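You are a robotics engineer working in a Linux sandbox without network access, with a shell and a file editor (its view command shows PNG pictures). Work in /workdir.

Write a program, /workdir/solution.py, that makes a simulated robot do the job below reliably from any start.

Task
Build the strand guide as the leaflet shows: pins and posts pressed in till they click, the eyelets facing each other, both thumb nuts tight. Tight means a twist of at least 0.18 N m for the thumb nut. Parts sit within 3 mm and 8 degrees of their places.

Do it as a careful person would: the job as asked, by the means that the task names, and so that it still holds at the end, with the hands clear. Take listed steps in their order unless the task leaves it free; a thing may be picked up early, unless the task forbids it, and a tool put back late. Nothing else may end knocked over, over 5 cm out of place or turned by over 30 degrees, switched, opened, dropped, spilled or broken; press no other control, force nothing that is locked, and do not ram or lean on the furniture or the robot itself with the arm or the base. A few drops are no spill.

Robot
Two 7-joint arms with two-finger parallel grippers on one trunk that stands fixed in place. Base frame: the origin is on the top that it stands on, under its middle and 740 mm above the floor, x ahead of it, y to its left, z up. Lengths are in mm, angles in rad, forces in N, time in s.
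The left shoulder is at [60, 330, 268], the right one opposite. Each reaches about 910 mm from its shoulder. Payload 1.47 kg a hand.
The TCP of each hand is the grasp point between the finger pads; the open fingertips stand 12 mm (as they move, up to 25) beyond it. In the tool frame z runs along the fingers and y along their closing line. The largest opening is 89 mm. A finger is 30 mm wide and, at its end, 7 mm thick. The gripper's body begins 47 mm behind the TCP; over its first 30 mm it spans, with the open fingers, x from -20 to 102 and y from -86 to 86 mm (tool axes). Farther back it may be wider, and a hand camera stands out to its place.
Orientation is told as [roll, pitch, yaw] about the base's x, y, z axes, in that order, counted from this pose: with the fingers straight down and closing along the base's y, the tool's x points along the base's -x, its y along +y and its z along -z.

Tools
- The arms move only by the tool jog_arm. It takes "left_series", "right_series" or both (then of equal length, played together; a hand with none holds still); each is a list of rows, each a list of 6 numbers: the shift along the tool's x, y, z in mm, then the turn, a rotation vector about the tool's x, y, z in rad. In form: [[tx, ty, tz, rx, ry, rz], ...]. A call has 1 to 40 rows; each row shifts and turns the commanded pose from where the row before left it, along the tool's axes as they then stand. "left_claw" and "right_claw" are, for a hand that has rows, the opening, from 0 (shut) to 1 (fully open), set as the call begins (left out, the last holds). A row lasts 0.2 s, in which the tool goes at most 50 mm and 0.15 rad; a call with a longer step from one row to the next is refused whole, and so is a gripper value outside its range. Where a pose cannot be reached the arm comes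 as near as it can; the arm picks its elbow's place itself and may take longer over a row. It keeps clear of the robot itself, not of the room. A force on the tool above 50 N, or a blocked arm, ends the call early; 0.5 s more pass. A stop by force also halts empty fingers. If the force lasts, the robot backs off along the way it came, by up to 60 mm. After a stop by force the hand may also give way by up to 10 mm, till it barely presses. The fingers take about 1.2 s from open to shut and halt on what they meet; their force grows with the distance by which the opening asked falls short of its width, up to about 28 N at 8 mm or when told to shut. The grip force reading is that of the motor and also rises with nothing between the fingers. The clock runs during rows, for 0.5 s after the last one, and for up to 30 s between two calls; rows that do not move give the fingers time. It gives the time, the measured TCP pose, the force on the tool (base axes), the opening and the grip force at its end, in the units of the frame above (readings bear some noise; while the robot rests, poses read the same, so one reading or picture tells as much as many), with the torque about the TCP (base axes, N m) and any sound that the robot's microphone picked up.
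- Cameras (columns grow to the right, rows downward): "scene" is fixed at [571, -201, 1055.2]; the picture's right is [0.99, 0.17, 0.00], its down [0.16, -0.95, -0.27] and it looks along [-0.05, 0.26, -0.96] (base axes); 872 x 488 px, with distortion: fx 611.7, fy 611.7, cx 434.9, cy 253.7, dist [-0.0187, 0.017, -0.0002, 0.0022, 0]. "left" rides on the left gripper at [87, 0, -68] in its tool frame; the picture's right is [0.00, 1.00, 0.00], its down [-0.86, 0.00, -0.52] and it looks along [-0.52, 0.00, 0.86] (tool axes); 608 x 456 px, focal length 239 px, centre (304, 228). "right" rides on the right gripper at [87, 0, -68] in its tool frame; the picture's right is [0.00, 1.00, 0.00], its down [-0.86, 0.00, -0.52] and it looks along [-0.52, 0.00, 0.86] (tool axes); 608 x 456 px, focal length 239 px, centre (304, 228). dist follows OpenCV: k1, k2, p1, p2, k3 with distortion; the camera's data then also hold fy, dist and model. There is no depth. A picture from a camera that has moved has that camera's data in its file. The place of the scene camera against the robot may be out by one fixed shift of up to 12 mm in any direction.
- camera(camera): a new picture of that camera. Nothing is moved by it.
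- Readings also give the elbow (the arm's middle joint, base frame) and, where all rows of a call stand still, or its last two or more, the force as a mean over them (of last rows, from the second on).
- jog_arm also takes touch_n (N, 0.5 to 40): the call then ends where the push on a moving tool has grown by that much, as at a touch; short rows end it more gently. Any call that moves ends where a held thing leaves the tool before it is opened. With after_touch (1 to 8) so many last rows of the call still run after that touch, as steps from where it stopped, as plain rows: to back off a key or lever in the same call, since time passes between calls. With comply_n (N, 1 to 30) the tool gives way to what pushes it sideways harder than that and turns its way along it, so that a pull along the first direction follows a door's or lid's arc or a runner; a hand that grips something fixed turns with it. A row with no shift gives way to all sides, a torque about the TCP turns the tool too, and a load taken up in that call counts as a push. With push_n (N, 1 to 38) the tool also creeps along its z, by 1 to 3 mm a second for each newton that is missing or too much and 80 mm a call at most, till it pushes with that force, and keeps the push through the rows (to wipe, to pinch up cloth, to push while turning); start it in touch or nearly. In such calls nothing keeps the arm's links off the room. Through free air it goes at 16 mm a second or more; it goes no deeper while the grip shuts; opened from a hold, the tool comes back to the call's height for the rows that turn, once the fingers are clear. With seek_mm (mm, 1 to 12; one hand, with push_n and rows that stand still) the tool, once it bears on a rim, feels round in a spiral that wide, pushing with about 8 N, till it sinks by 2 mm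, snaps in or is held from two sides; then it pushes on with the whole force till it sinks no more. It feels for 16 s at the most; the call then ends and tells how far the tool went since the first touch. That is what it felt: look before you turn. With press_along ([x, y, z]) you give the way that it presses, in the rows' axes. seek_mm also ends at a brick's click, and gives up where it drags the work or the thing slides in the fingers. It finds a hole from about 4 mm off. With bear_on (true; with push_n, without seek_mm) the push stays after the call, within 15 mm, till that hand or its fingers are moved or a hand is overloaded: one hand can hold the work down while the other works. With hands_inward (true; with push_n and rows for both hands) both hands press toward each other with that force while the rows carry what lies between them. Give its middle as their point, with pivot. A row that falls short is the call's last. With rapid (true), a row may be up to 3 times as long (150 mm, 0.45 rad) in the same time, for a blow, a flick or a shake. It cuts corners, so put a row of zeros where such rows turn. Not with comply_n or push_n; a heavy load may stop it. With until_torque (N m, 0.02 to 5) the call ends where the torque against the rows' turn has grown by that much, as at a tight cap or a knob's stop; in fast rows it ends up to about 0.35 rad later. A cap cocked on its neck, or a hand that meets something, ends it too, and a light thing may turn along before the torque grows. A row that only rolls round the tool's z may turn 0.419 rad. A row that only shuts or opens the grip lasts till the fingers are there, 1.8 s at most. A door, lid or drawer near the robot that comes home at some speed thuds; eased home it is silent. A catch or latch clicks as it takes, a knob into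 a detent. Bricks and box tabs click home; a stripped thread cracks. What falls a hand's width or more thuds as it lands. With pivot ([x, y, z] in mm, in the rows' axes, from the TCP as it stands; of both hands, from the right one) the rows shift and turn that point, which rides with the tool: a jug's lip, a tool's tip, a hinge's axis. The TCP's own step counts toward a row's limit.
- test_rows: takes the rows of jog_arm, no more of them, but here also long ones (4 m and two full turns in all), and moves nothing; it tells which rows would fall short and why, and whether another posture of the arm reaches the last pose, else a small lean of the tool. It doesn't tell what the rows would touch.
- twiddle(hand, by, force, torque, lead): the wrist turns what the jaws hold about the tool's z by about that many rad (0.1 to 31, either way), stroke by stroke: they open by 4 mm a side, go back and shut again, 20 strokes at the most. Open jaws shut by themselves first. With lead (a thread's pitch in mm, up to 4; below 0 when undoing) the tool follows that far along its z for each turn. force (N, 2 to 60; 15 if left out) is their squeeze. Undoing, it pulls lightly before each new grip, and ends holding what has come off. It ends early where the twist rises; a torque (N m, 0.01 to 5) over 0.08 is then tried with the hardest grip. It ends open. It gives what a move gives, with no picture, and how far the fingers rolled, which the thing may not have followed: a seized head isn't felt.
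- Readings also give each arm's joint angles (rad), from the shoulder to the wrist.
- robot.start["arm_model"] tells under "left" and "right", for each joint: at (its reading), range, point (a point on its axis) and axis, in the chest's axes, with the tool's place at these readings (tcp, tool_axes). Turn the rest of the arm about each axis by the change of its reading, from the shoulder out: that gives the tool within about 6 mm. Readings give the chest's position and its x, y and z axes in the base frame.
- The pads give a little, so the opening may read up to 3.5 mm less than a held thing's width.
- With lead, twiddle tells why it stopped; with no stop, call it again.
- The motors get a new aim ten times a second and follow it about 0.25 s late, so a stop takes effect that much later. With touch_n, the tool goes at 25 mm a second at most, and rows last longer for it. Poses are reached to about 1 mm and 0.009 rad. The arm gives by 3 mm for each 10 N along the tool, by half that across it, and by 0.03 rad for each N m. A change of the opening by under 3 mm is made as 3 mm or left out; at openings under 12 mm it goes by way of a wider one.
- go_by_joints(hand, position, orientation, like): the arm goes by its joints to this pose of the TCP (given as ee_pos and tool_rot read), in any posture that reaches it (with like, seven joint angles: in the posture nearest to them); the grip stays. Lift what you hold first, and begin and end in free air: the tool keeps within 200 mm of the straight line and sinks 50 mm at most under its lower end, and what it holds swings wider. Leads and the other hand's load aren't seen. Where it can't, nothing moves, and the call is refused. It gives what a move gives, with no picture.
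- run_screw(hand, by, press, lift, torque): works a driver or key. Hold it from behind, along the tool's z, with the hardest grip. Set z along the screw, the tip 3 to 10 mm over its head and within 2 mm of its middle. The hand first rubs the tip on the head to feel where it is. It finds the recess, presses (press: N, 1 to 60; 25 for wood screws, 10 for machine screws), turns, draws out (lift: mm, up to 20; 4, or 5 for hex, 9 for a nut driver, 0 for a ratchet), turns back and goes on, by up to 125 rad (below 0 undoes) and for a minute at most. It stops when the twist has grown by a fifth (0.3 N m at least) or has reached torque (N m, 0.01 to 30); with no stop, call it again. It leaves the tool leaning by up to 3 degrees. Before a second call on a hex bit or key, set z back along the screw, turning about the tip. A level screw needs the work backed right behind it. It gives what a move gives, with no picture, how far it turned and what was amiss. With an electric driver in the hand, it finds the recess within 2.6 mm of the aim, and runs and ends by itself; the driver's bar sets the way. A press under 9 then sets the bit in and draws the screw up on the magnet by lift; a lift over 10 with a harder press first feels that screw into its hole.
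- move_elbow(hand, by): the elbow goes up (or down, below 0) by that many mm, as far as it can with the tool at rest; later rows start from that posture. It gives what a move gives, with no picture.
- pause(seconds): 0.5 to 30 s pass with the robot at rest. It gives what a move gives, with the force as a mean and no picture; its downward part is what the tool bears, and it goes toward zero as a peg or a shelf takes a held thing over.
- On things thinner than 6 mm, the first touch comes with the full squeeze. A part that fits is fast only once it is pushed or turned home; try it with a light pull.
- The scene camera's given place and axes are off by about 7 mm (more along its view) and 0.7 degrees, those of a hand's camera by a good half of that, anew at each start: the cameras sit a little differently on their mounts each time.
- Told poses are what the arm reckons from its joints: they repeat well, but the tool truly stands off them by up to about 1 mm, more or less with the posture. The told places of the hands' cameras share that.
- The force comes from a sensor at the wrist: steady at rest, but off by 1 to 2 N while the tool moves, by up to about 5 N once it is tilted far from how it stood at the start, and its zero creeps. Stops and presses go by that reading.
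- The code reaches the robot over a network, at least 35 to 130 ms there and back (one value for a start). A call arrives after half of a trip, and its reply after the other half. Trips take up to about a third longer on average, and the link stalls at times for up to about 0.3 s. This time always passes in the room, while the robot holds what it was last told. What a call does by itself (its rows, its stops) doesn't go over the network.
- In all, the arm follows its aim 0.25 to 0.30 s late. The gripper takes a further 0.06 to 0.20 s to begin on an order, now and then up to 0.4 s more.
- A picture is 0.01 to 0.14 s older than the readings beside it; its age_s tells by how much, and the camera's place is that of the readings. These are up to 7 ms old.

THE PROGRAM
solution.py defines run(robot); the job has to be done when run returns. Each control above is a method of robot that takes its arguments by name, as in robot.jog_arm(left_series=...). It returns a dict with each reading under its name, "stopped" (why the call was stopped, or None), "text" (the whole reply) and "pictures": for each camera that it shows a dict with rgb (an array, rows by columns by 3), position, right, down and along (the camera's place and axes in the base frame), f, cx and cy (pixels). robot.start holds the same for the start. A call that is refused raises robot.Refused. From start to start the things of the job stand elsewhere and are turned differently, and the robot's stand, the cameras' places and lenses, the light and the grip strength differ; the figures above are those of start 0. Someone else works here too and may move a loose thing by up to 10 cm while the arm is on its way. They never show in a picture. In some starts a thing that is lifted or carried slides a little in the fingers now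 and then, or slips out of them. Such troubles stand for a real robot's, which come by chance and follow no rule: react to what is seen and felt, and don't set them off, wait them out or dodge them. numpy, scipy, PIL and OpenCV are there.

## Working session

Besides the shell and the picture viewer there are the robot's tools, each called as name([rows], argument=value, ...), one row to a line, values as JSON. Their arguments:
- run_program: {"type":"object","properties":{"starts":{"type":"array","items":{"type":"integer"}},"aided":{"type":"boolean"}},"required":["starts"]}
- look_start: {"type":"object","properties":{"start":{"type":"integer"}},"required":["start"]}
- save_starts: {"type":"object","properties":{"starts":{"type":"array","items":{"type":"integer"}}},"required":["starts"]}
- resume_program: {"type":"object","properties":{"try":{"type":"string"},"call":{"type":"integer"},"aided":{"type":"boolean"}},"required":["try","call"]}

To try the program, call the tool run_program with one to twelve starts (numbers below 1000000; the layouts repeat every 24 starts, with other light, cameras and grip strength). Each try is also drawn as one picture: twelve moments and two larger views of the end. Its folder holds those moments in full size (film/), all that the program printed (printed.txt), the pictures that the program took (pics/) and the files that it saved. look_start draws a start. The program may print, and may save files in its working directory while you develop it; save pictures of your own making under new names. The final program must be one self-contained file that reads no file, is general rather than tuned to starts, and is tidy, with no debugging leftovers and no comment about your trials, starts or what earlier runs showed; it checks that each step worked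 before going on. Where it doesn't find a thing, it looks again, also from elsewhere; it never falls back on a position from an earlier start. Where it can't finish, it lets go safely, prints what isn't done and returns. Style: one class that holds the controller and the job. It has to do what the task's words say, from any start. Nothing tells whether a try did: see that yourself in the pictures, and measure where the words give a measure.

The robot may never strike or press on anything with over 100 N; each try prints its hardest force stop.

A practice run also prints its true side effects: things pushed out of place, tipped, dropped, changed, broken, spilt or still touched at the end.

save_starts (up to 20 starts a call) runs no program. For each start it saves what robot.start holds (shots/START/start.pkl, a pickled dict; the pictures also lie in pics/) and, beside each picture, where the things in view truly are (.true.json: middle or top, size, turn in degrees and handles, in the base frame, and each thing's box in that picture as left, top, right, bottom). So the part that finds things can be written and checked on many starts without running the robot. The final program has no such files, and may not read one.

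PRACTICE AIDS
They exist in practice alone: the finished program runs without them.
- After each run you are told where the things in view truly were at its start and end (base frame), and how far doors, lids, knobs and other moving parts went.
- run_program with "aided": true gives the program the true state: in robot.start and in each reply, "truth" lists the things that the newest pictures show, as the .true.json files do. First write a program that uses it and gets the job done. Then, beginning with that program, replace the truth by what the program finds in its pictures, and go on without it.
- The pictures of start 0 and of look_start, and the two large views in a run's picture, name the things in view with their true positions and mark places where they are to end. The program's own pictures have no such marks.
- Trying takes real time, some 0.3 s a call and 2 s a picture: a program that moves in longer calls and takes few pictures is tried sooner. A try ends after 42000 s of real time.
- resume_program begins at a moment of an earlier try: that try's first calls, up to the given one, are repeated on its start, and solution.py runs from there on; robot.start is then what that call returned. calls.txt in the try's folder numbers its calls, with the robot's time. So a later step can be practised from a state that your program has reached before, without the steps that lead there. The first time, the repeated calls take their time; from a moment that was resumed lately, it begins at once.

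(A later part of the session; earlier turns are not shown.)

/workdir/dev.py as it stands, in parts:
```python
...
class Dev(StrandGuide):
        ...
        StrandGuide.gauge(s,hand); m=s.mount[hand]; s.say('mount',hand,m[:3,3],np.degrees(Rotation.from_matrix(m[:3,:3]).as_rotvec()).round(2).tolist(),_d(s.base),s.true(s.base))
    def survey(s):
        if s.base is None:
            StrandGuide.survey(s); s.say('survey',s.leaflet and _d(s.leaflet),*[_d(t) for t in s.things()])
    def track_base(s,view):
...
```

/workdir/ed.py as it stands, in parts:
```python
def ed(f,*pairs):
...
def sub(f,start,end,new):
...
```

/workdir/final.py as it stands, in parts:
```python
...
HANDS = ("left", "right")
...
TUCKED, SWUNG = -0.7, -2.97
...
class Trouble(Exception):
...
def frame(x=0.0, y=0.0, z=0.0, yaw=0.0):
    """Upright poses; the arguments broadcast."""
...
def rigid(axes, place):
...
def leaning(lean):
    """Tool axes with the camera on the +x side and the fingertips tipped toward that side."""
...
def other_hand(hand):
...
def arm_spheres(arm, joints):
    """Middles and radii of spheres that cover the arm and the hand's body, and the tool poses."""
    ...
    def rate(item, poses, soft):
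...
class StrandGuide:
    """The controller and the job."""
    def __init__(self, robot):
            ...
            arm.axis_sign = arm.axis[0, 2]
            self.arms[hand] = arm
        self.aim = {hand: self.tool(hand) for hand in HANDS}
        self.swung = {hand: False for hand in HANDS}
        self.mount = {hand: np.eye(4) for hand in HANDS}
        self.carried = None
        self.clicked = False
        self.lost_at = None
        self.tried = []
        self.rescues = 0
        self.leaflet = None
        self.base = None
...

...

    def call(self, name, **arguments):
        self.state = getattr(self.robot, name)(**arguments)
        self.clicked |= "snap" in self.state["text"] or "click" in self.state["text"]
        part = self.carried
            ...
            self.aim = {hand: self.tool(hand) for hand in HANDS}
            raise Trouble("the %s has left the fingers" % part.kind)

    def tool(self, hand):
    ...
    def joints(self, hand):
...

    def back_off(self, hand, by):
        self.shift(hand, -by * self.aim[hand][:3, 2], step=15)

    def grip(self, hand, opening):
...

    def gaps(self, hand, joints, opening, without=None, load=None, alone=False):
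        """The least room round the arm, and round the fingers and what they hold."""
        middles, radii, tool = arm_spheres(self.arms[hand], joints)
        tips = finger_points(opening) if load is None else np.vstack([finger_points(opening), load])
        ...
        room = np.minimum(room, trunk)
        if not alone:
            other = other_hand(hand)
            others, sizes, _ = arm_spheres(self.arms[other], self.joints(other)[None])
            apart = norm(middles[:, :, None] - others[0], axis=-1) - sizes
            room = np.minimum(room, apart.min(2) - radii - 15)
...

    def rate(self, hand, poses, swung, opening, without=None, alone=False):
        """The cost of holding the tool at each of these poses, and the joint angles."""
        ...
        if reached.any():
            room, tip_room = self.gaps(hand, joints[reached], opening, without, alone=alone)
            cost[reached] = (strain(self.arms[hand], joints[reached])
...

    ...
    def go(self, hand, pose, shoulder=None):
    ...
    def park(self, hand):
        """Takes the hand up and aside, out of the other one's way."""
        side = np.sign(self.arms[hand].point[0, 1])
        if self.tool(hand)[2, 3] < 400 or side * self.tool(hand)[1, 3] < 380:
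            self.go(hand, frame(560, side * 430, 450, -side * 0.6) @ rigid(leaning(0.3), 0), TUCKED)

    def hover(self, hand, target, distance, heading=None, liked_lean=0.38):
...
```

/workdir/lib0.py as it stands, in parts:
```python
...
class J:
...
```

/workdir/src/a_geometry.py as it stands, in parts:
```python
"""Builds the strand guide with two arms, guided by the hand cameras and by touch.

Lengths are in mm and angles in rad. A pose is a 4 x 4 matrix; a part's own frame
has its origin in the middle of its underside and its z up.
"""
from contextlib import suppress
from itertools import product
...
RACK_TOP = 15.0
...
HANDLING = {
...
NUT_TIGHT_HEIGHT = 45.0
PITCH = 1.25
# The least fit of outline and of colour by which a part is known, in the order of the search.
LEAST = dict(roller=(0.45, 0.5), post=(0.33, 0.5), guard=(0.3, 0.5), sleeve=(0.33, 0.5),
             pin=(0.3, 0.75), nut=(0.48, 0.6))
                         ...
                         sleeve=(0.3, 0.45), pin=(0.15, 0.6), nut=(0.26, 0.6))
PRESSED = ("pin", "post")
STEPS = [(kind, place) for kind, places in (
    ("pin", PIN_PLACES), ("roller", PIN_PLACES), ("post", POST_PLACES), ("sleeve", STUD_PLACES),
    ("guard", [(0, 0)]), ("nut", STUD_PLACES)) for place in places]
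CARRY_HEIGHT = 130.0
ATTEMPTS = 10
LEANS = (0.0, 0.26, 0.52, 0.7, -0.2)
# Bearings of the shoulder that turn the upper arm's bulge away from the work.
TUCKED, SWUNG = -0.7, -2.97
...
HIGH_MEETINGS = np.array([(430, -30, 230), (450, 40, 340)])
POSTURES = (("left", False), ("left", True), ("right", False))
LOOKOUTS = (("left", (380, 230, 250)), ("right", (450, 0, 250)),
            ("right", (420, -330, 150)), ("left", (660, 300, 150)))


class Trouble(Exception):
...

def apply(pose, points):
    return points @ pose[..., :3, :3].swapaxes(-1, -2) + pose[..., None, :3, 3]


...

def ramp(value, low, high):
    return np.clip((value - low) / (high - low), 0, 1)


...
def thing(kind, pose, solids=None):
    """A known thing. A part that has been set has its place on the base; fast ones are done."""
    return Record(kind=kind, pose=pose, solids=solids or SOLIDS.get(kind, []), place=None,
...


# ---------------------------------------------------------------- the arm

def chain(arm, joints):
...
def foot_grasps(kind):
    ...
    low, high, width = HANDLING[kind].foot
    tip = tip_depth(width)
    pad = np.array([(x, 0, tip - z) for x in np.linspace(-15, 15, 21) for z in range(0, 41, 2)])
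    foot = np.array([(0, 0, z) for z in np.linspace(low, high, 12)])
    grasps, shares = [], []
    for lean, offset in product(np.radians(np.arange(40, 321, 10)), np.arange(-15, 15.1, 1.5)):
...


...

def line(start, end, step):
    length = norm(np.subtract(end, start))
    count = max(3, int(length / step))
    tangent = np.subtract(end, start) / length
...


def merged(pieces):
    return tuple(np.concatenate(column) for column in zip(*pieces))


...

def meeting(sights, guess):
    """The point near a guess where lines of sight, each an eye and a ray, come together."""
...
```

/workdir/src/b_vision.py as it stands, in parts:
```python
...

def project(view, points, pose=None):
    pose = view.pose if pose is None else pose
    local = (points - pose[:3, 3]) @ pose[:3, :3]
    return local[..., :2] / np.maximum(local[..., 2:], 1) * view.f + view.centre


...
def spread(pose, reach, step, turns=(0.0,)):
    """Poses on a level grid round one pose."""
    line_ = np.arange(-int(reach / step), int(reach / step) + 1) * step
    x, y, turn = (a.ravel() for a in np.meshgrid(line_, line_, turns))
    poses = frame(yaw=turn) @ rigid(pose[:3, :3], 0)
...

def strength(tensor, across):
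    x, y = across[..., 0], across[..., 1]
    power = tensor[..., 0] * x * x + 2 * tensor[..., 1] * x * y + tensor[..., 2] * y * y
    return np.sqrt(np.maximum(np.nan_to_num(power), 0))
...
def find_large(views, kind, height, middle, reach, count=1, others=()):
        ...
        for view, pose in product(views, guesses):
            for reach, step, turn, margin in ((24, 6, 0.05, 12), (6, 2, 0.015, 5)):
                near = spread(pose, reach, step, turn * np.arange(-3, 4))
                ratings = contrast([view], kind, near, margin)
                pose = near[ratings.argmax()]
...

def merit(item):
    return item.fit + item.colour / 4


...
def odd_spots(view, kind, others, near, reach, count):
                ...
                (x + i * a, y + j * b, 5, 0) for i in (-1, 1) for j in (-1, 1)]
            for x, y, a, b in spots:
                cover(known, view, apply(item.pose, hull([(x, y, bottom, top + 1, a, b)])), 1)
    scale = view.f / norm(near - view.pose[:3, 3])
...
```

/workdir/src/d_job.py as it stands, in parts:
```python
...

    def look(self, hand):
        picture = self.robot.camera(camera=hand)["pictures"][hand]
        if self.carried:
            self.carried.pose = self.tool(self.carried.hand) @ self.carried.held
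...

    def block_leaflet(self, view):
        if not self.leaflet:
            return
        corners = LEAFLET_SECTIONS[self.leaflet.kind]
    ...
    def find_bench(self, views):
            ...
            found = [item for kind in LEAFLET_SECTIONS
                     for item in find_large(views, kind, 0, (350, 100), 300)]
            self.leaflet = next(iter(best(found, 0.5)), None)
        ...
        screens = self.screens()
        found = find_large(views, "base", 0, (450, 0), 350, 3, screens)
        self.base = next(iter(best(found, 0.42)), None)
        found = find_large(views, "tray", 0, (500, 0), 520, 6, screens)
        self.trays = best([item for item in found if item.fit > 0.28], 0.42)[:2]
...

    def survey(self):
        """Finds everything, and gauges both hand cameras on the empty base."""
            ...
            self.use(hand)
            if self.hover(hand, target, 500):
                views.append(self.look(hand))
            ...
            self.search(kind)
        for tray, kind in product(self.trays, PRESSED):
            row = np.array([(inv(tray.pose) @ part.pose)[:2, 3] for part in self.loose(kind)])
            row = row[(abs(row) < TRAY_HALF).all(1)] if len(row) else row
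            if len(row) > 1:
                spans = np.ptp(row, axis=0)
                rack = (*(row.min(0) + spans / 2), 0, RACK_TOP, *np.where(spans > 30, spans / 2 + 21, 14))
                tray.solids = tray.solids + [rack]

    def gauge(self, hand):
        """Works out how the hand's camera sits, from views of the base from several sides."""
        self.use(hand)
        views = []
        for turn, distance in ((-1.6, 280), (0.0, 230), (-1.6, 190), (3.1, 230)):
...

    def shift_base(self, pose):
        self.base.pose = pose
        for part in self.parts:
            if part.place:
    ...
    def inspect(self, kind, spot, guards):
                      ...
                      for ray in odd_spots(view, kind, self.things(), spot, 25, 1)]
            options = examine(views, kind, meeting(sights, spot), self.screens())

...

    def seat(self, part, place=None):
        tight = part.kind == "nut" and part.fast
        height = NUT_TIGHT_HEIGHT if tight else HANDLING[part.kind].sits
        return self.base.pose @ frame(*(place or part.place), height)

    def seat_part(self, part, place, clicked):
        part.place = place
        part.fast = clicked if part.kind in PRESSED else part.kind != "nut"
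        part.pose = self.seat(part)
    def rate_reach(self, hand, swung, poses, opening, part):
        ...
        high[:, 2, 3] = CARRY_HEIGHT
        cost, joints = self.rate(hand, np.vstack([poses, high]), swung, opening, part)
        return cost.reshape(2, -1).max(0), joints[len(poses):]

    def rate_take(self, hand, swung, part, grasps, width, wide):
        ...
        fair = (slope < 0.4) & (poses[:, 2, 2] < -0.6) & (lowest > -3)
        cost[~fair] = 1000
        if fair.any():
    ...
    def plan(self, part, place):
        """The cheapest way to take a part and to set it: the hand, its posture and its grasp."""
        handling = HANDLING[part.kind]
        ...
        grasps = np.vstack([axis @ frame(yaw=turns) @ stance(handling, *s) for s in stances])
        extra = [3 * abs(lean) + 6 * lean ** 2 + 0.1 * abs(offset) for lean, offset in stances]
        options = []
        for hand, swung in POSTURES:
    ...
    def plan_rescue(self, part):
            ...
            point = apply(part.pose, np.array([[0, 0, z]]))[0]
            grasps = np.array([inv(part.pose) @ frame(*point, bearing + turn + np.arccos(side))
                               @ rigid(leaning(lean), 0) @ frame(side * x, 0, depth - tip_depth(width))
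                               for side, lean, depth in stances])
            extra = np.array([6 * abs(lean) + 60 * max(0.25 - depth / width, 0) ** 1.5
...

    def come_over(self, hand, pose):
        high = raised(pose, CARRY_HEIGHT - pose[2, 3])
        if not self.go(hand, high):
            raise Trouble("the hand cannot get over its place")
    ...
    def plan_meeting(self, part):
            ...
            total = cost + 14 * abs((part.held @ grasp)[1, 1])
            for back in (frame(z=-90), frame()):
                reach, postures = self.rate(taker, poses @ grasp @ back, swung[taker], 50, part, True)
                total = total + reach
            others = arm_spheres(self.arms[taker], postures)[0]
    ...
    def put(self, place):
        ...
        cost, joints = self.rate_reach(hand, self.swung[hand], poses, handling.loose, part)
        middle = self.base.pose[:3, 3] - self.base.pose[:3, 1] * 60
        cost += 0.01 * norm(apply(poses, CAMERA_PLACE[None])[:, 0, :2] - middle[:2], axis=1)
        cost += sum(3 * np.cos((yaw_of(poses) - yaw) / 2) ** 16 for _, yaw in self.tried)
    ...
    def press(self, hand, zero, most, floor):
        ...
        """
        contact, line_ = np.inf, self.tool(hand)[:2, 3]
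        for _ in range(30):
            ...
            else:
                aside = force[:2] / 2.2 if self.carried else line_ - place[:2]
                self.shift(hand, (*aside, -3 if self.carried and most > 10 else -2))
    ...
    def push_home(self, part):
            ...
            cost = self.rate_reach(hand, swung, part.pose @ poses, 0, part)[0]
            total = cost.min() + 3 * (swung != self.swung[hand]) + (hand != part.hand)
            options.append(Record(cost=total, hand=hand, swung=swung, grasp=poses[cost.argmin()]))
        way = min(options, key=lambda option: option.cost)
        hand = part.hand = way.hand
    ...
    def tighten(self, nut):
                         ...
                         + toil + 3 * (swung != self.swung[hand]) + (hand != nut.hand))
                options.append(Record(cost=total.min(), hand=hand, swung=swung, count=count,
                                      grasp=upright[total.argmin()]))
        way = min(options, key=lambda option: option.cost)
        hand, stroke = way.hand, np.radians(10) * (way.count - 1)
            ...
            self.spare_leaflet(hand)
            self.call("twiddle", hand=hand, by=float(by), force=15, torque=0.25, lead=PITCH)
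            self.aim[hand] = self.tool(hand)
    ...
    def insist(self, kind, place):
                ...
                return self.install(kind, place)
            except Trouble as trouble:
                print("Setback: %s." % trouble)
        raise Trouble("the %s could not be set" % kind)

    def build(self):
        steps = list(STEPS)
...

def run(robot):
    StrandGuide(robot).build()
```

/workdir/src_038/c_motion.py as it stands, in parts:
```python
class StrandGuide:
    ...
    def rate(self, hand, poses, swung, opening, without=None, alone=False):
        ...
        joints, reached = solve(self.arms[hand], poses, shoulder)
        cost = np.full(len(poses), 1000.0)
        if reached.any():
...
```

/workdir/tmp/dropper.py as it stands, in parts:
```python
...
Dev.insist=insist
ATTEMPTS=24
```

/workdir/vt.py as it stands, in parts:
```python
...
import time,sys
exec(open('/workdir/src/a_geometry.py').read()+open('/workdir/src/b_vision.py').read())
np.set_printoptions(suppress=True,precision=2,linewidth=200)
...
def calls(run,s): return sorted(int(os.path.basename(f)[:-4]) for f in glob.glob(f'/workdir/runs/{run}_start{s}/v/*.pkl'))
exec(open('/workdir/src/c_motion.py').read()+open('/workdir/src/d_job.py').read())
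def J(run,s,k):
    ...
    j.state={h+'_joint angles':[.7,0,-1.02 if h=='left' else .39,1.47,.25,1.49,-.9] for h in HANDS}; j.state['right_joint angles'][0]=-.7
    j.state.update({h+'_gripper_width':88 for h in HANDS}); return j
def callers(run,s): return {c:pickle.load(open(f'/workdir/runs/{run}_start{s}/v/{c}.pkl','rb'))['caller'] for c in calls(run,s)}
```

```bash
cd /workdir; awk '/==== step 10/,/==== step 11/' runs/038_start13/log.txt | grep -v "pause\|camera\|# base\|INSPECT" | awk '/# meet/{f=1} f' | cut -c1-170 | sed -n '1,42p'; grep "^# plan\|^# meet" runs/038_start13/log.txt runs/038_start6/log.txt | awk '{ if ($0 ~ /meet/) printf "meet%s ", $4; else for(i=1;i<=NF;i++) if($i=="cost") printf "%s:%s%s ", substr($3,1,2), $(i+1), substr($NF,1,1)}'
```

```text
# meet cost 18.5 par 1.0 [2.97, -0.5, -2.75, 1.83, 0.68, 1.49, 1.37]
484 678s go_by l  [456.4  83.9 164.3] F[-0.3  0.2  0. ] w10.5 [2.79, -0.55, -2.53, 1.84, 0.59, 1.44, 1.43]  
486 683s go_by r  [474.8 -11.1 263.2] F[ 0.   0.7 -0.1] w41.7 [0.31, 0.12, 0.09, 1.9, 0.7, 1.2, 2.2]  
488 686s jog_a r  [462.1  20.3 220. ] F[-0.1  0.7  0. ] w41.7   
489 689s jog_a r {'touch': 6} [454.   40.  192.2] F[-0.3  0.6  0.3] w41.7   
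490 690s jog_a r {'claw': 0.0} [454.4  39.7 192.2] F[0.5 0.3 0.1] w26.4   
491 691s jog_a l {'claw': 0.29} [456.4  84.  164.3] F[-0.2  0.   0.2] w26.1   
492 693s jog_a l  [497.3 129.  199.8] F[-0.1  0.2  0.3] w26.1   
493 694s jog_a r  [459.6  25.6 212.5] F[-0.3  0.6  0.1] w26.4   
494 698s go_by l  [560.4 430.2 449.4] F[-0.1  0.5 -0.1] w26.1 [2.48, -0.01, -2.78, 1.46, 0.23, 1.48, -0.9]  
# TROUBLE the hand cannot get over its place
496 700s jog_a l  [560.6 429.9 449.6] F[0.  0.4 0.1] w26.1   
497 701s jog_a r  [459.6  25.8 212.3] F[-0.2  0.7  0. ] w26.4   
498 703s go_by r  [391.2 152.6 184.9] F[ 0.1 -0.1  0.7] w26.4 [1.02, 0.27, 0.04, 1.92, -0.44, 0.76, 1.17]  
# TROUBLE the hand cannot get over its place
501 706s jog_a l  [560.6 429.8 449.6] F[-0.1  0.4  0.1] w26.1   
502 706s jog_a r  [391.2 152.4 184.6] F[0.1 0.  0.7] w26.4   
503 709s go_by r  [428.6 111.6 184.6] F[-0.3  0.5  0.3] w26.4 [0.81, 0.18, 0.04, 2.08, 0.25, 0.54, -0.57]  
# TROUBLE the hand cannot get over its place
506 712s jog_a l  [560.5 429.9 449.6] F[-0.1  0.4  0.1] w26.1   
507 713s jog_a r  [428.4 111.7 184.6] F[-0.3  0.5  0.5] w26.4   
508 715s go_by r  [590.1 130.9 129.6] F[-0.1 -0.4  1. ] w26.4 [0.72, 1.0, 0.0, 0.81, 0.0, 1.33, 0.72]  
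510 721s jog_a r {'touch': 4} [590.4 131.3  41. ] F[ 0.2 -0.3  1.6] w26.4  stopped in row 20 (right hand): F changed by as much as was asked 
511 722s jog_a r {'claw': 0.45} [590.4 131.3  41. ] F[ 0.  -0.1  1.1] w39.9   
512 724s jog_a r  [590.1 130.9 130.6] F[ 0.3 -0.3  0.8] w39.9   
513 726s go_by r  [ 559.6 -430.1  450.1] F[0.3 0.3 0.6] w39.9 [-0.58, 0.0, 0.28, 1.47, 0.23, 1.48, -0.9]  
515 729s jog_a l {'claw': 1.0} [560.6 429.8 449.4] F[0.  0.4 0.2] w88.5   
516 731s go_by l  [447.  217.9 183.9] F[0.1 0.6 0.1] w88.5 [2.52, 0.25, -2.44, 2.4, 0.65, 1.02, -1.89]  
519 734s go_by l  [581.4 185.3 204. ] F[-0.5  0.5 -0.3] w88.5 [2.81, -0.2, -2.62, 1.96, 0.33, 0.91, -1.42]  
522 738s go_by l  [580.4 118.9 102.3] F[-0.1  0.3  0.3] w88.5 [2.92, -0.74, -2.37, 1.56, -0.42, 1.24, 0.63]  
525 742s go_by l  [592.5 112.6 102.3] F[0.  0.2 0.1] w88.5 [2.92, -0.48, -2.52, 1.94, -0.23, 0.66, 2.6]  
528 749s go_by l  [592.3 125.7 102.2] F[ 0.   0.2 -0.1] w88.5 [2.88, -0.64, -2.31, 1.77, -0.77, 1.05, -1.19]  
# stray post [588.2 119.   14. ] tilt 0 fit 0.51 col 0.83 true tilt 0 err (-0.3 -1.0 -0.4)
# plan post(587.7 130.0 0.0 1.7° f0.51) left True cost 2.0 lean 0.00 head 2 set
531 762s jog_a l {'claw': 0.47} [592.3 125.7 102.3] F[0.1 0.2 0. ] w42.3   
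532 765s go_by l  [588.3 129.8 130. ] F[0.  0.  0.1] w42.3 [2.89, -0.53, -2.41, 1.77, -0.41, 1.0, 0.66]  
534 768s jog_a l  [587.5 129.6  82.5] F[ 0.2  0.3 -0.1] w42.3   
536 769s jog_a l  [587.9 130.5  69.6] F[-0.2  0.4  0. ] w42.3   
537 770s jog_a l  [587.7 129.9  71.1] F[0.  0.2 0. ] w42.3   
538 771s jog_a l  [587.8 130.2  70.3] F[0.2 0.4 0.1] w42.3   
539 772s jog_a l {'touch': 8} [588.1 130.1  55.5] F[ 0.1  0.3 -0.1] w42.3 [2.81, -0.73, -2.33, 1.8, -0.65, 0.91, 0.8]  
540 774s jog_a l {'touch': 8} [587.7 129.9  39.9] F[-0.1  0.2  0.2] w42.3 [2.82, -0.75, -2.34, 1.8, -0.68, 0.89, 0.81]  
pi:3.2s pi:2.8s pi:2.5s pi:2.8s pi:4.8s ro:2.5s ro:2.1s ro:4.6s ro:1.8s ro:2.1s ro:2.8s ro:2.2s po:6.7s po:26.4p meet18.5 po:2.0s po:6.5s po:15.1p meet18.5 sl:4.3s sl:42.4f sl:43.9f sl:13.9p meet4.5 sl:8.3s sl:13.4p meet4.5 gu:49.8s nu:2.6s nu:17.9p meet20.4 nu:12.1s nu:3.7s pi:3.7s pi:2.9s pi:3.1s pi:3.2s pi:5.2s pi:6.8s ro:2.7s ro:2.7s ro:3.4s ro:2.2s ro:2.2s ro:6.8s ro:6.6s ro:6.5s po:4.1s po:38.7f po:14.6p meet18.0 po:16.7s po:26.8f po:15.6p meet18.0 sl:2.6s sl:5.1s sl:1.8s sl:26.6f sl:14.5p meet4.0 gu:19.5s nu:7.7s nu:1.2s nu:1.3s nu:1.3s 
```

```bash
cd /workdir; python3 - <<'E'
from ed import *
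ed('d_job.py','''        middle = self.base.pose[:3, 3] - self.base.pose[:3, 1] * 60
''','''        if cost.min() >= UNREACHABLE:
            self.set_aside()
            raise Trouble("this hand does not reach the place of the %s" % kind)
        middle = self.base.pose[:3, 3] - self.base.pose[:3, 1] * 60
''','cost[~fair] = 1000','cost[~fair] = UNREACHABLE')
ed('c_motion.py','np.full(len(poses), 1000.0)','np.full(len(poses), UNREACHABLE)')
ed('a_geometry.py','ATTEMPTS = 10\n','ATTEMPTS = 10\nUNREACHABLE = 1000.0\n')
E
sed -i 's/ATTEMPTS=24/ATTEMPTS=10/' tmp/dropper.py
grep -h "plan guard" runs/02[4-6]_start*/log.txt runs/03*_start*/log.txt | awk '{for(i=1;i<=NF;i++) if($i=="cost") printf "%s ", $(i+1)}'; echo
cat > tmp/t7.py <<'E'
exec(open('vt.py').read())
for run,s,k,kind in (('038',13,14,'guard'),('038',6,14,'guard'),('038',23,11,'post'),('038',6,11,'post')):
    j=J(run,s,k); part=j.loose(kind)[0]; place=STEPS[k][1]; w=j.plan(part,place); h=HANDLING[kind]
    print(run,s,kind,round(w.cost,1),w.hand,w.swung,j.tried)
    for name,P,op in (('take',part.pose@w.grasp,h.wide),('put',j.seat(part,place)@w.grasp,h.loose)):
        for z in (P[2,3],130):
            Q=P.copy(); Q[2,3]=z; q,ok=solve(j.arms[w.hand],Q[None],SWUNG if w.swung else None)
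            print('  ',name,round(z),ok,q[0].round(2),'strain %.1f'%strain(j.arms[w.hand],q)[0],'room',[round(float(g[0]),1) for g in j.gaps(w.hand,q,op,part)])
E
OMP_NUM_THREADS=1 python3 - < tmp/t7.py
```

```text
1.0 0.9 0.9 1.0 0.9 1.0 0.9 1.2 2.2 0.0 3.1 0.1 1.1 0.9 46.1 0.9 51.8 0.9 49.8 19.5 
038 13 guard 0.8 left True []
   take 57 [ True] [ 2.97 -0.74 -3.01  1.48  0.12  1.    1.15] strain 0.0 room [64.8, 24.6]
   take 130 [ True] [ 2.97 -0.64 -3.01  1.43  0.12  1.15  1.17] strain 0.0 room [71.3, 92.8]
   put 77 [ True] [ 2.97 -0.09 -2.65  2.43  0.25  0.67  1.25] strain 0.0 room [89.1, 6.0]
   put 130 [ True] [ 2.97  0.04 -2.66  2.39  0.29  0.84  1.24] strain 0.0 room [108.6, 58.1]
038 6 guard 1.2 left True []
   take 57 [ True] [ 2.97 -0.43 -2.89  2.07 -0.45  0.54 -2.11] strain 0.0 room [76.6, 23.9]
   take 130 [ True] [ 2.97 -0.28 -2.87  2.04 -0.31  0.7  -2.23] strain 0.0 room [84.7, 92.6]
   put 77 [ True] [ 2.97  0.27 -2.19  2.75  0.06  0.5  -1.89] strain 0.0 room [61.4, 6.0]
   put 130 [ True] [ 2.97  0.52 -2.19  2.69  0.34  0.74 -2.13] strain 0.0 room [88.1, 58.1]
038 23 post 0.5 left True []
   take 45 [ True] [ 2.97 -1.01 -2.82  1.07 -0.31  1.1  -1.91] strain 0.0 room [36.3, 9.1]
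   take 130 [ True] [ 2.97 -0.93 -2.79  0.98 -0.29  1.28 -1.92] strain 0.4 room [48.4, 83.2]
   put 48 [ True] [ 2.97 -0.23 -2.25  2.45 -0.34  0.56 -1.47] strain 0.0 room [90.5, 6.9]
   put 130 [ True] [ 2.97  0.09 -2.23  2.41  0.09  0.79 -1.79] strain 0.0 room [103.8, 50.2]
038 6 post 0.6 left True []
   take 45 [ True] [ 2.97 -0.85 -2.77  1.37 -0.33  0.98  1.24] strain 0.0 room [49.2, 9.6]
   take 130 [ True] [ 2.97 -0.74 -2.76  1.31 -0.28  1.14  1.2 ] strain 0.0 room [56.7, 83.3]
   put 48 [ True] [ 2.97 -0.05 -2.04  2.63 -0.09  0.5   1.88] strain 0.0 room [69.2, 6.9]
   put 130 [ True] [ 2.97  0.43 -2.04  2.54  0.5   0.87  1.43] strain 0.0 room [62.8, 50.2]
```

```bash
cd /workdir; python3 - <<'E'
from ed import *
ed('c_motion.py','''    def gaps(self, hand, joints, opening, without=None, load=None, alone=False):
        """The least room round the arm, and round the fingers and what they hold."""
''','''    def gaps(self, hand, joints, opening, without=None, load=None, fellow="here"):
        """The least room round the arm, and round the fingers and what they hold.

        The other arm, the fellow, counts where it is ("here"), as "parked", or not ("away").
        """
''','''        if not alone:
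            other = other_hand(hand)
            others, sizes, _ = arm_spheres(self.arms[other], self.joints(other)[None])
''','''        if fellow != "away":
            other = other_hand(hand)
            posture = self.joints(other) if fellow == "here" else self.arms[other].parked
            others, sizes, _ = arm_spheres(self.arms[other], posture[None])
''','def rate(self, hand, poses, swung, opening, without=None, alone=False):','def rate(self, hand, poses, swung, opening, without=None, fellow="here"):',
'without, alone=alone)','without, fellow=fellow)',
'''            self.arms[hand] = arm
''','''            side = np.sign(arm.point[0, 1])
            arm.parking = frame(560, side * 430, 450, -side * 0.6) @ rigid(leaning(0.3), 0)
            arm.parked = solve(arm, arm.parking[None], TUCKED)[0][0]
            self.arms[hand] = arm
''','''        side = np.sign(self.arms[hand].point[0, 1])
        if self.tool(hand)[2, 3] < 400 or side * self.tool(hand)[1, 3] < 380:
            self.go(hand, frame(560, side * 430, 450, -side * 0.6) @ rigid(leaning(0.3), 0), TUCKED)
''','''        parking, tool = self.arms[hand].parking, self.tool(hand)
        if tool[2, 3] < 400 or tool[1, 3] / parking[1, 3] < 0.88:
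            self.go(hand, parking, TUCKED)
''')
ed('d_job.py','swung, opening, part)\n        return cost.reshape','swung, opening, part, "parked")\n        return cost.reshape',
'swung[taker], 50, part, True)','swung[taker], 50, part, "away")')
E
grep -n "alone" src/*.py; grep -n "def J" -A3 vt.py | head -3
python3 - <<'E'
s=open('/workdir/vt.py').read()
s=s.replace("    j.state.update({h+'_gripper_width':88 for h in HANDS}); return j","""    for arm in j.arms.values():
        side=np.sign(arm.point[0,1]); arm.parking=frame(560,side*430,450,-side*.6)@rigid(leaning(.3),0); arm.parked=solve(arm,arm.parking[None],TUCKED)[0][0]
    j.state.update({h+'_gripper_width':88 for h in HANDS}); return j""")
open('/workdir/vt.py','w').write(s)
E
OMP_NUM_THREADS=1 python3 - < tmp/t7.py | grep "^038"; ./mk.sh; awk 'length>100{c++} END{print c" long lines"}' final.py; python3 -m pyflakes final.py 2>&1 | head; awk 'length>100{print FILENAME":"FNR": "$0}' src/*.py
```

```text
19:def J(run,s,k):
20-    n,k,d=pickle.load(open(f'/workdir/runs/{run}_start{s}/state{k}.pkl','rb')); j=StrandGuide.__new__(StrandGuide); j.__dict__.update(d)
21-    j.state={h+'_joint angles':[.7,0,-1.02 if h=='left' else .39,1.47,.25,1.49,-.9] for h in HANDS}; j.state['right_joint angles'][0]=-.7
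038 13 guard 0.8 left True []
038 6 guard 1.2 left True []
038 23 post 0.5 left True []
038 6 post 0.6 left True []
16 long lines
python3.13: No module named pyflakes
src/a_geometry.py:96:     "post": [UPRIGHT, UPENDED, *product(np.arange(4) * np.pi / 4, (0.55, 1.05, np.pi / 2, 2.1, 2.6))],
src/a_geometry.py:298:                      for side in (-1, 1) for y, z in rim for x in np.linspace(-15, 15, 5 if z else 9)])
src/b_vision.py:81:         return [np.c_[x, bend + np.outer(np.maximum(y, 0), ahead) - np.outer(np.minimum(y, 0), back)]
src/b_vision.py:127:         ring = border(EYELET.height, 0, np.sign(own_eye[0]) * EYELET.out, EYELET.radius, 0, step / 2)
src/b_vision.py:163:             shown &= ~hidden(world, eye, other.pose, other.solids, -0.2 if other.kind == "base" else 1)
src/c_motion.py:204:         joints, reached = solve(self.arms[hand], pose[None], SWUNG if self.swung[hand] else shoulder)
src/d_job.py:93:                 rack = (*(row.min(0) + spans / 2), 0, RACK_TOP, *np.where(spans > 30, spans / 2 + 21, 14))
src/d_job.py:118:         found = find_large([view], "base", 0, self.base.pose[:3, 3], 130, 1, self.screens(self.base))
src/d_job.py:301:             put = self.rate_reach(hand, swung, self.seat(part, place) @ grasps, handling.loose, part)[0]
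src/d_job.py:305:             options.append(Record(cost=cost.min(), hand=hand, swung=swung, grasp=grasps[cost.argmin()],
src/d_job.py:323:             cost = self.rate_take(hand, swung, part, grasps, width, wide) + extra - wide / 4 + width / 4
src/d_job.py:324:             options.append(Record(cost=cost.min(), hand=hand, swung=swung, grasp=grasps[cost.argmin()],
src/d_job.py:342:                                @ rigid(leaning(lean), 0) @ frame(side * x, 0, depth - tip_depth(width))
src/d_job.py:350:                 options.append(Record(cost=cost.min(), hand=hand, swung=swung, width=None, wide=wide,
src/d_job.py:387:         part = min(loose, key=lambda item: (not item.stray, norm((item.pose - self.base.pose)[:, 3])))
src/d_job.py:445:                 reach, postures = self.rate(taker, poses @ grasp @ back, swung[taker], 50, part, "away")
```

```bash
cd /workdir; python3 - <<'E'
from ed import *
ed('a_geometry.py','''    "post": [UPRIGHT, UPENDED, *product(np.arange(4) * np.pi / 4, (0.55, 1.05, np.pi / 2, 2.1, 2.6))],''',
'''    "post": [UPRIGHT, UPENDED,
             *product(np.arange(4) * np.pi / 4, (0.55, 1.05, np.pi / 2, 2.1, 2.6))],''',
'''                     for side in (-1, 1) for y, z in rim for x in np.linspace(-15, 15, 5 if z else 9)])''',
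'''                     for side in (-1, 1) for y, z in rim
                     for x in np.linspace(-15, 15, 5 if z else 9)])''',
'''"""Builds the strand guide with two arms, guided by the hand cameras and by touch.

''','''"""Builds the strand guide with two arms, guided by the hand cameras and by touch.

The parts are found by fitting their outlines to the pictures, felt onto their seats in the
leaflet's order and checked one by one. A part that falls is sought and taken up again.

''',
'''PITCH = 1.25
''','''PITCH = 1.25
TIGHTENING_TORQUE = 0.25
''',
'''PRESSED = ("pin", "post")
''','''
PRESSED = ("pin", "post")
''',
'''POSTURES = (("left", False)''','''# The ways to work: which hand, and whether its shoulder is swung round.
POSTURES = (("left", False)''',
'''LOOKOUTS = (''','''# The points at which the hands look in turn for the things, and the middle of the bench.
LOOKOUTS = (''',
'''("left", (660, 300, 150)))
''','''("left", (660, 300, 150)))
BENCH_MIDDLE = np.array([450.0, 0.0])
''',
'''def apply(pose, points):
''','''def apply(pose, points):
    """Takes rows of points out of a pose's frame; poses may be stacked."""
''',
'''def ramp(value, low, high):
''','''def ramp(value, low, high):
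    """0 at `low` and short of it, 1 at `high` and beyond."""
''',
'''def line(start, end, step):
''','''def line(start, end, step):
    """Points along a straight edge, and their tangents."""
''',
'''def merged(pieces):
''','''def merged(pieces):
    """Joins several pairs of points and tangents into one."""
''',
'''    """A known thing. A part that has been set has its place on the base; fast ones are done."""''',
'''    """A known thing. A set part has a place on the base; fast: it is done; stray: it once fell."""''',
'def meeting(sights, guess):','def triangulate(sights, guess):')
ed('b_vision.py','''        return [np.c_[x, bend + np.outer(np.maximum(y, 0), ahead) - np.outer(np.minimum(y, 0), back)]
                for x, y, _ in (rim.T for rim in rims)]''','''        return [np.c_[x, bend + np.outer(y.clip(min=0), ahead) - np.outer(y.clip(max=0), back)]
                for x, y, _ in (rim.T for rim in rims)]''',
'''        ring = border(EYELET.height, 0, np.sign(own_eye[0]) * EYELET.out, EYELET.radius, 0, step / 2)
''','''        near_side = np.sign(own_eye[0]) * EYELET.out
        ring = border(EYELET.height, 0, near_side, EYELET.radius, 0, step / 2)
''',
'''            shown &= ~hidden(world, eye, other.pose, other.solids, -0.2 if other.kind == "base" else 1)
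''','''            grow = -0.2 if other.kind == "base" else 1
            shown &= ~hidden(world, eye, other.pose, other.solids, grow)
''',
'''def project(view, points, pose=None):
''','''def project(view, points, pose=None):
    """The pixels at which a view shows points."""
''',
'''def strength(tensor, across):
''','''def strength(tensor, across):
    """How steeply the colour changes in these directions."""
''',
'''def merit(item):
''','''def merit(item):
    """How well a found thing agrees with the picture, in outline and colour."""
''',
'''    line_ = np.arange(-int(reach / step), int(reach / step) + 1) * step
    x, y, turn = (a.ravel() for a in np.meshgrid(line_, line_, turns))''','''    ticks = np.arange(-int(reach / step), int(reach / step) + 1) * step
    x, y, turn = (a.ravel() for a in np.meshgrid(ticks, ticks, turns))''',
'''            for reach, step, turn, margin in ((24, 6, 0.05, 12), (6, 2, 0.015, 5)):
                near = spread(pose, reach, step, turn * np.arange(-3, 4))
                ratings = contrast([view], kind, near, margin)''','''            for width, pace, swivel, band in ((24, 6, 0.05, 12), (6, 2, 0.015, 5)):
                near = spread(pose, width, pace, swivel * np.arange(-3, 4))
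                ratings = contrast([view], kind, near, band)''',
'''            for x, y, a, b in spots:
                cover(known, view, apply(item.pose, hull([(x, y, bottom, top + 1, a, b)])), 1)''','''            for spot in spots:
                mask = hull([(*spot[:2], bottom, top + 1, *spot[2:])])
                cover(known, view, apply(item.pose, mask), 1)''')
ed('c_motion.py','''        joints, reached = solve(self.arms[hand], pose[None], SWUNG if self.swung[hand] else shoulder)
''','''        """Goes to a pose round what is in the way; tells whether it got there."""
        shoulder = SWUNG if self.swung[hand] else shoulder
        joints, reached = solve(self.arms[hand], pose[None], shoulder)
''',
'''    def call(self, name, **arguments):
''','''    def call(self, name, **arguments):
        """Works a control, listens for a click and checks that a carried part is still held."""
''',
'''            raise Trouble("the %s has left the fingers" % part.kind)''','''            raise Trouble(f"the {part.kind} has left the fingers")''',
'''    def back_off(self, hand, by):
''','''    def back_off(self, hand, by):
        """Draws the hand back along its fingers."""
''',
'''        self.aim = {hand: self.tool(hand) for hand in HANDS}
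        self.swung = {hand: False for hand in HANDS}
        self.mount = {hand: np.eye(4) for hand in HANDS}
        self.carried = None
        self.clicked = False
        self.lost_at = None
        self.tried = []
        self.rescues = 0
''','''        self.aim = {hand: self.tool(hand) for hand in HANDS}
        self.swung = {hand: False for hand in HANDS}
        self.mount = {hand: np.eye(4) for hand in HANDS}  # the cameras' errors of seat
        self.carried = None
        self.clicked = False
        self.lost_at = None  # where a missing part last was
        self.tried = []  # hands and headings that have failed at the present move
        self.rescues = 0  # how often the present part has been laid in the open
''')
ed('d_job.py','''        for tray, kind in product(self.trays, PRESSED):
            row = np.array([(inv(tray.pose) @ part.pose)[:2, 3] for part in self.loose(kind)])
            row = row[(abs(row) < TRAY_HALF).all(1)] if len(row) else row
            if len(row) > 1:
                spans = np.ptp(row, axis=0)
                rack = (*(row.min(0) + spans / 2), 0, RACK_TOP, *np.where(spans > 30, spans / 2 + 21, 14))
                tray.solids = tray.solids + [rack]
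''','''        for tray, kind in product(self.trays, PRESSED):
            self.note_rack(tray, kind)

    def note_rack(self, tray, kind):
        """Adds to a tray's shape the rack in which a row of pins or posts stands."""
        row = [(inv(tray.pose) @ part.pose)[:2, 3] for part in self.loose(kind)]
        row = np.array([place for place in row if (abs(place) < TRAY_HALF).all()])
        if len(row) > 1:
            spans = np.ptp(row, axis=0)
            halves = np.where(spans > 30, spans / 2 + 21, 14)
            tray.solids = tray.solids + [(*(row.min(0) + spans / 2), 0, RACK_TOP, *halves)]
''',
'''        found = find_large([view], "base", 0, self.base.pose[:3, 3], 130, 1, self.screens(self.base))
''','''        middle = self.base.pose[:3, 3]
        found = find_large([view], "base", 0, middle, 130, 1, self.screens(self.base))
''',
'''            put = self.rate_reach(hand, swung, self.seat(part, place) @ grasps, handling.loose, part)[0]
''','''            put = self.rate_reach(hand, swung, seated, handling.loose, part)[0]
''',
'''        extra = [3 * abs(lean) + 6 * lean ** 2 + 0.1 * abs(offset) for lean, offset in stances]
''','''        seated = self.seat(part, place) @ grasps
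        extra = [3 * abs(lean) + 6 * lean ** 2 + 0.1 * abs(offset) for lean, offset in stances]
''',
'''            options.append(Record(cost=cost.min(), hand=hand, swung=swung, grasp=grasps[cost.argmin()],
                                  width=handling.width, wide=handling.wide, purpose="set"))''',
'''            options.append(best_way(cost, grasps, hand=hand, swung=swung, width=handling.width,
                                    wide=handling.wide, purpose="set"))''',
'''            cost = self.rate_take(hand, swung, part, grasps, width, wide) + extra - wide / 4 + width / 4
            options.append(Record(cost=cost.min(), hand=hand, swung=swung, grasp=grasps[cost.argmin()],
                                  width=width, wide=wide, purpose="pass"))''',
'''            cost = self.rate_take(hand, swung, part, grasps, width, wide) - (wide - width) / 4
            options.append(best_way(cost + extra, grasps, hand=hand, swung=swung, width=width,
                                    wide=wide, purpose="pass"))''',
'''            grasps = np.array([inv(part.pose) @ frame(*point, bearing + turn + np.arccos(side))
                               @ rigid(leaning(lean), 0) @ frame(side * x, 0, depth - tip_depth(width))
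                               for side, lean, depth in stances])''',
'''            tip = tip_depth(width)
            grasps = np.array([inv(part.pose) @ frame(*point, bearing + turn + np.arccos(side))
                               @ rigid(leaning(lean), 0) @ frame(side * x, 0, depth - tip)
                               for side, lean, depth in stances])''',
'''                options.append(Record(cost=cost.min(), hand=hand, swung=swung, width=None, wide=wide,
                                      grasp=grasps[cost.argmin()], purpose="free"))''',
'''                options.append(best_way(cost, grasps, hand=hand, swung=swung, width=None,
                                        wide=wide, purpose="free"))''',
'''        part = min(loose, key=lambda item: (not item.stray, norm((item.pose - self.base.pose)[:, 3])))
''','''        middle = self.base.pose[:3, 3]
        part = min(loose, key=lambda item: (not item.stray, norm(item.pose[:3, 3] - middle)))
''',
'''            for back in (frame(z=-90), frame()):
                reach, postures = self.rate(taker, poses @ grasp @ back, swung[taker], 50, part, "away")
''','''            for approach in (grasp @ frame(z=-90), grasp):
                reach, postures = self.rate(taker, poses @ approach, swung[taker], 50, part, "away")
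''',
'''            total = cost.min() + 3 * (swung != self.swung[hand]) + (hand != part.hand)
            options.append(Record(cost=total, hand=hand, swung=swung, grasp=poses[cost.argmin()]))
''','''            cost += 3 * (swung != self.swung[hand]) + (hand != part.hand)
            options.append(best_way(cost, poses, hand=hand, swung=swung))
''',
'''                options.append(Record(cost=total.min(), hand=hand, swung=swung, count=count,
                                      grasp=upright[total.argmin()]))
''','''                options.append(best_way(total, upright, hand=hand, swung=swung, count=count))
''',
'''            self.call("twiddle", hand=hand, by=float(by), force=15, torque=0.25, lead=PITCH)''',
'''            self.call("twiddle", hand=hand, by=float(by), force=15, torque=TIGHTENING_TORQUE,
                      lead=PITCH)''',
'examine(views, kind, meeting(sights, spot)','examine(views, kind, triangulate(sights, spot)',
'find_large(views, kind, 0, (350, 100), 300)','find_large(views, kind, 0, BENCH_MIDDLE + (-100, 100), 300)',
'find_large(views, "base", 0, (450, 0), 350','find_large(views, "base", 0, BENCH_MIDDLE, 350',
'find_large(views, "tray", 0, (500, 0), 520','find_large(views, "tray", 0, BENCH_MIDDLE + (50, 0), 520',
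'''        contact, line_ = np.inf, self.tool(hand)[:2, 3]''','''        contact, plumb = np.inf, self.tool(hand)[:2, 3]''','else line_ - place[:2]','else plumb - place[:2]',
'''    def look(self, hand):
''','''    def look(self, hand):
        """A new view by that hand's camera."""
''',
'''    def block_leaflet(self, view):
''','''    def block_leaflet(self, view):
        """Strikes the leaflet, with its printed parts, out of a view."""
''',
'''    def shift_base(self, pose):
''','''    def shift_base(self, pose):
        """Notes a new pose of the base and of what is set on it."""
''',
'''    def seat(self, part, place=None):
''','''    def seat(self, part, place=None):
        """The pose that a part has on its place on the base."""
''',
'''    def seat_part(self, part, place, clicked):
''','''    def seat_part(self, part, place, clicked):
        """Notes that a part sits on its place, and whether it still has to be made fast."""
''',
'''        """The cheapest way to take a part and to set it: the hand, its posture and its grasp."""''',
'''        """The cheapest way to take a part: the hand, its posture, its grasp and the purpose.

        The purpose is to "set" it, to "pass" it to the other hand, or just to get it "free".
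        """''',
'''    def come_over(self, hand, pose):
''','''    def come_over(self, hand, pose):
        """Brings the hand over a pose, at the carrying height."""
''')
sub('d_job.py','    def build(self):','def run(robot)','''    def find_everything(self):
        """Surveys the bench, from the beginning again where that goes wrong."""
        for _ in range(SURVEYS):
            self.leaflet, self.base, self.trays, self.parts = None, None, [], []
            try:
                return self.survey()
            except (Trouble, self.robot.Refused) as trouble:
                print(f"Setback: {trouble}.")
        raise Trouble("the things could not be found")

    def stand_clear(self):
        """Puts down what is still held, and takes both hands away from the work."""
        with suppress(Trouble, self.robot.Refused):
            self.withdraw()
            if self.carried:
                self.set_aside()
        for hand in HANDS:
            with suppress(Trouble, self.robot.Refused):
                self.rise(hand)
                self.park(hand)

    def build(self):
        """Does the whole job, in the leaflet's order."""
        steps = list(STEPS)
        try:
            self.find_everything()
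            while steps:
                self.insist(*steps[0])
                steps.pop(0)
            print("The strand guide is built.")
        except Trouble as trouble:
            print(f"Stopped: {trouble}. Not done: {', '.join(kind for kind, _ in steps)}.")
        finally:
            self.stand_clear()


''')
ed('d_job.py','''            except Trouble as trouble:
                print("Setback: %s." % trouble)''','''            except (Trouble, self.robot.Refused) as trouble:
                print(f"Setback: {trouble}.")''')
ed('a_geometry.py','ATTEMPTS = 10\n','ATTEMPTS = 10\nSURVEYS = 3\n',
'''# ---------------------------------------------------------------- the arm
''','''def best_way(costs, grasps, **details):
    """The cheapest of these grasps, with the details of how it is made."""
    return Record(cost=costs.min(), grasp=grasps[costs.argmin()], **details)


# ---------------------------------------------------------------- the arm
''')
import re
p='/workdir/src/d_job.py'; s=open(p).read()
s=re.sub(r'Trouble\("([^"]*)%s([^"]*)" % ([\w.]+(?:\(\w+\))?)\)',r'Trouble(f"\1{\3}\2")',s)
open(p,'w').write(s)
E
sed -i 's#^cat src/a_geometry.py.*#{ cat src/a_geometry.py; printf "\\n\\n"; cat src/b_vision.py; printf "\\n\\n"; cat src/c_motion.py src/d_job.py; } | python3 -c "import sys,re; print(re.sub(chr(10)+chr(123)+\\"4,\\"+chr(125),chr(10)*3,sys.stdin.read()),end=\\"\\")" > final.py#' mk.sh; ./mk.sh; grep -n '" %' final.py; awk 'length>100{print FNR": "$0}' final.py; grep -n -B4 "^# -.*pictures\|^class StrandGuide" final.py | cut -c1-60
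python3 - <<'E'
import ast,re
s=open('/workdir/final.py').read(); t=ast.parse(s)
names=[n.name for n in ast.walk(t) if isinstance(n,ast.FunctionDef)]+[x.id for n in t.body if isinstance(n,ast.Assign) for a in n.targets for x in ast.walk(a) if isinstance(x,ast.Name)]
print('used once:',[n for n in set(names) if len(re.findall(r'\b'+n+r'\b',s))<2]); print('no doc:',[n.name for n in ast.walk(t) if isinstance(n,ast.FunctionDef) and not ast.get_docstring(n)]); print(len(s.split('\n')))
E
```

```text
429-    points = [eye for eye, _ in sights] + [guess]
430-    return np.linalg.solve(sum(weights), sum(w @ point f
431-
432-
433:# ------------------------------------------------------
--
833-        guard.colour, guard.evidence = 1.0, guard.fit
834-    return max(options, key=merit)
835-
836-
837:class StrandGuide:
used once: ['__init__', 'run']
no doc: ['rigid', 'raised', 'yaw_of', 'tilt_of', 'wrap', 'other_hand', 'run', 'unpack', 'misses', 'rate', '__init__', 'tool', 'joints', 'force', 'opening', 'holds', 'things', 'shift', 'grip', 'measure_base', 'loose', 'missing', 'rise', 'placed', 'best', 'likelihood', 'goal', 'enters']
1871
```

```bash
cd /workdir; python3 - <<'E'
from ed import *
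ed('a_geometry.py','SURVEYS = 3\n','',
'BENCH_MIDDLE = np.array([450.0, 0.0])\n','BENCH_MIDDLE = np.array([450.0, 0.0])\nSURVEY_DISTANCES = (500, 420, 560)\n')
ed('d_job.py','    def survey(self):','    def survey(self, distance):','self.hover(hand, target, 500)','self.hover(hand, target, distance)',
'for _ in range(SURVEYS):','for distance in SURVEY_DISTANCES:','return self.survey()','return self.survey(distance)',
'"""Surveys the bench, from the beginning again where that goes wrong."""','"""Surveys the bench, and does so again from other heights where that goes wrong."""')
ed('dev.py','''    def survey(s):
        if s.base is None:
            StrandGuide.survey(s)''','''    def find_everything(s):
        if s.base is None:
            StrandGuide.find_everything(s)''')
E
./mk.sh; cp final.py solution.py; python3 -c "import solution"; rm -rf src_039; cp -r src src_039
```

```text
(no output)
```

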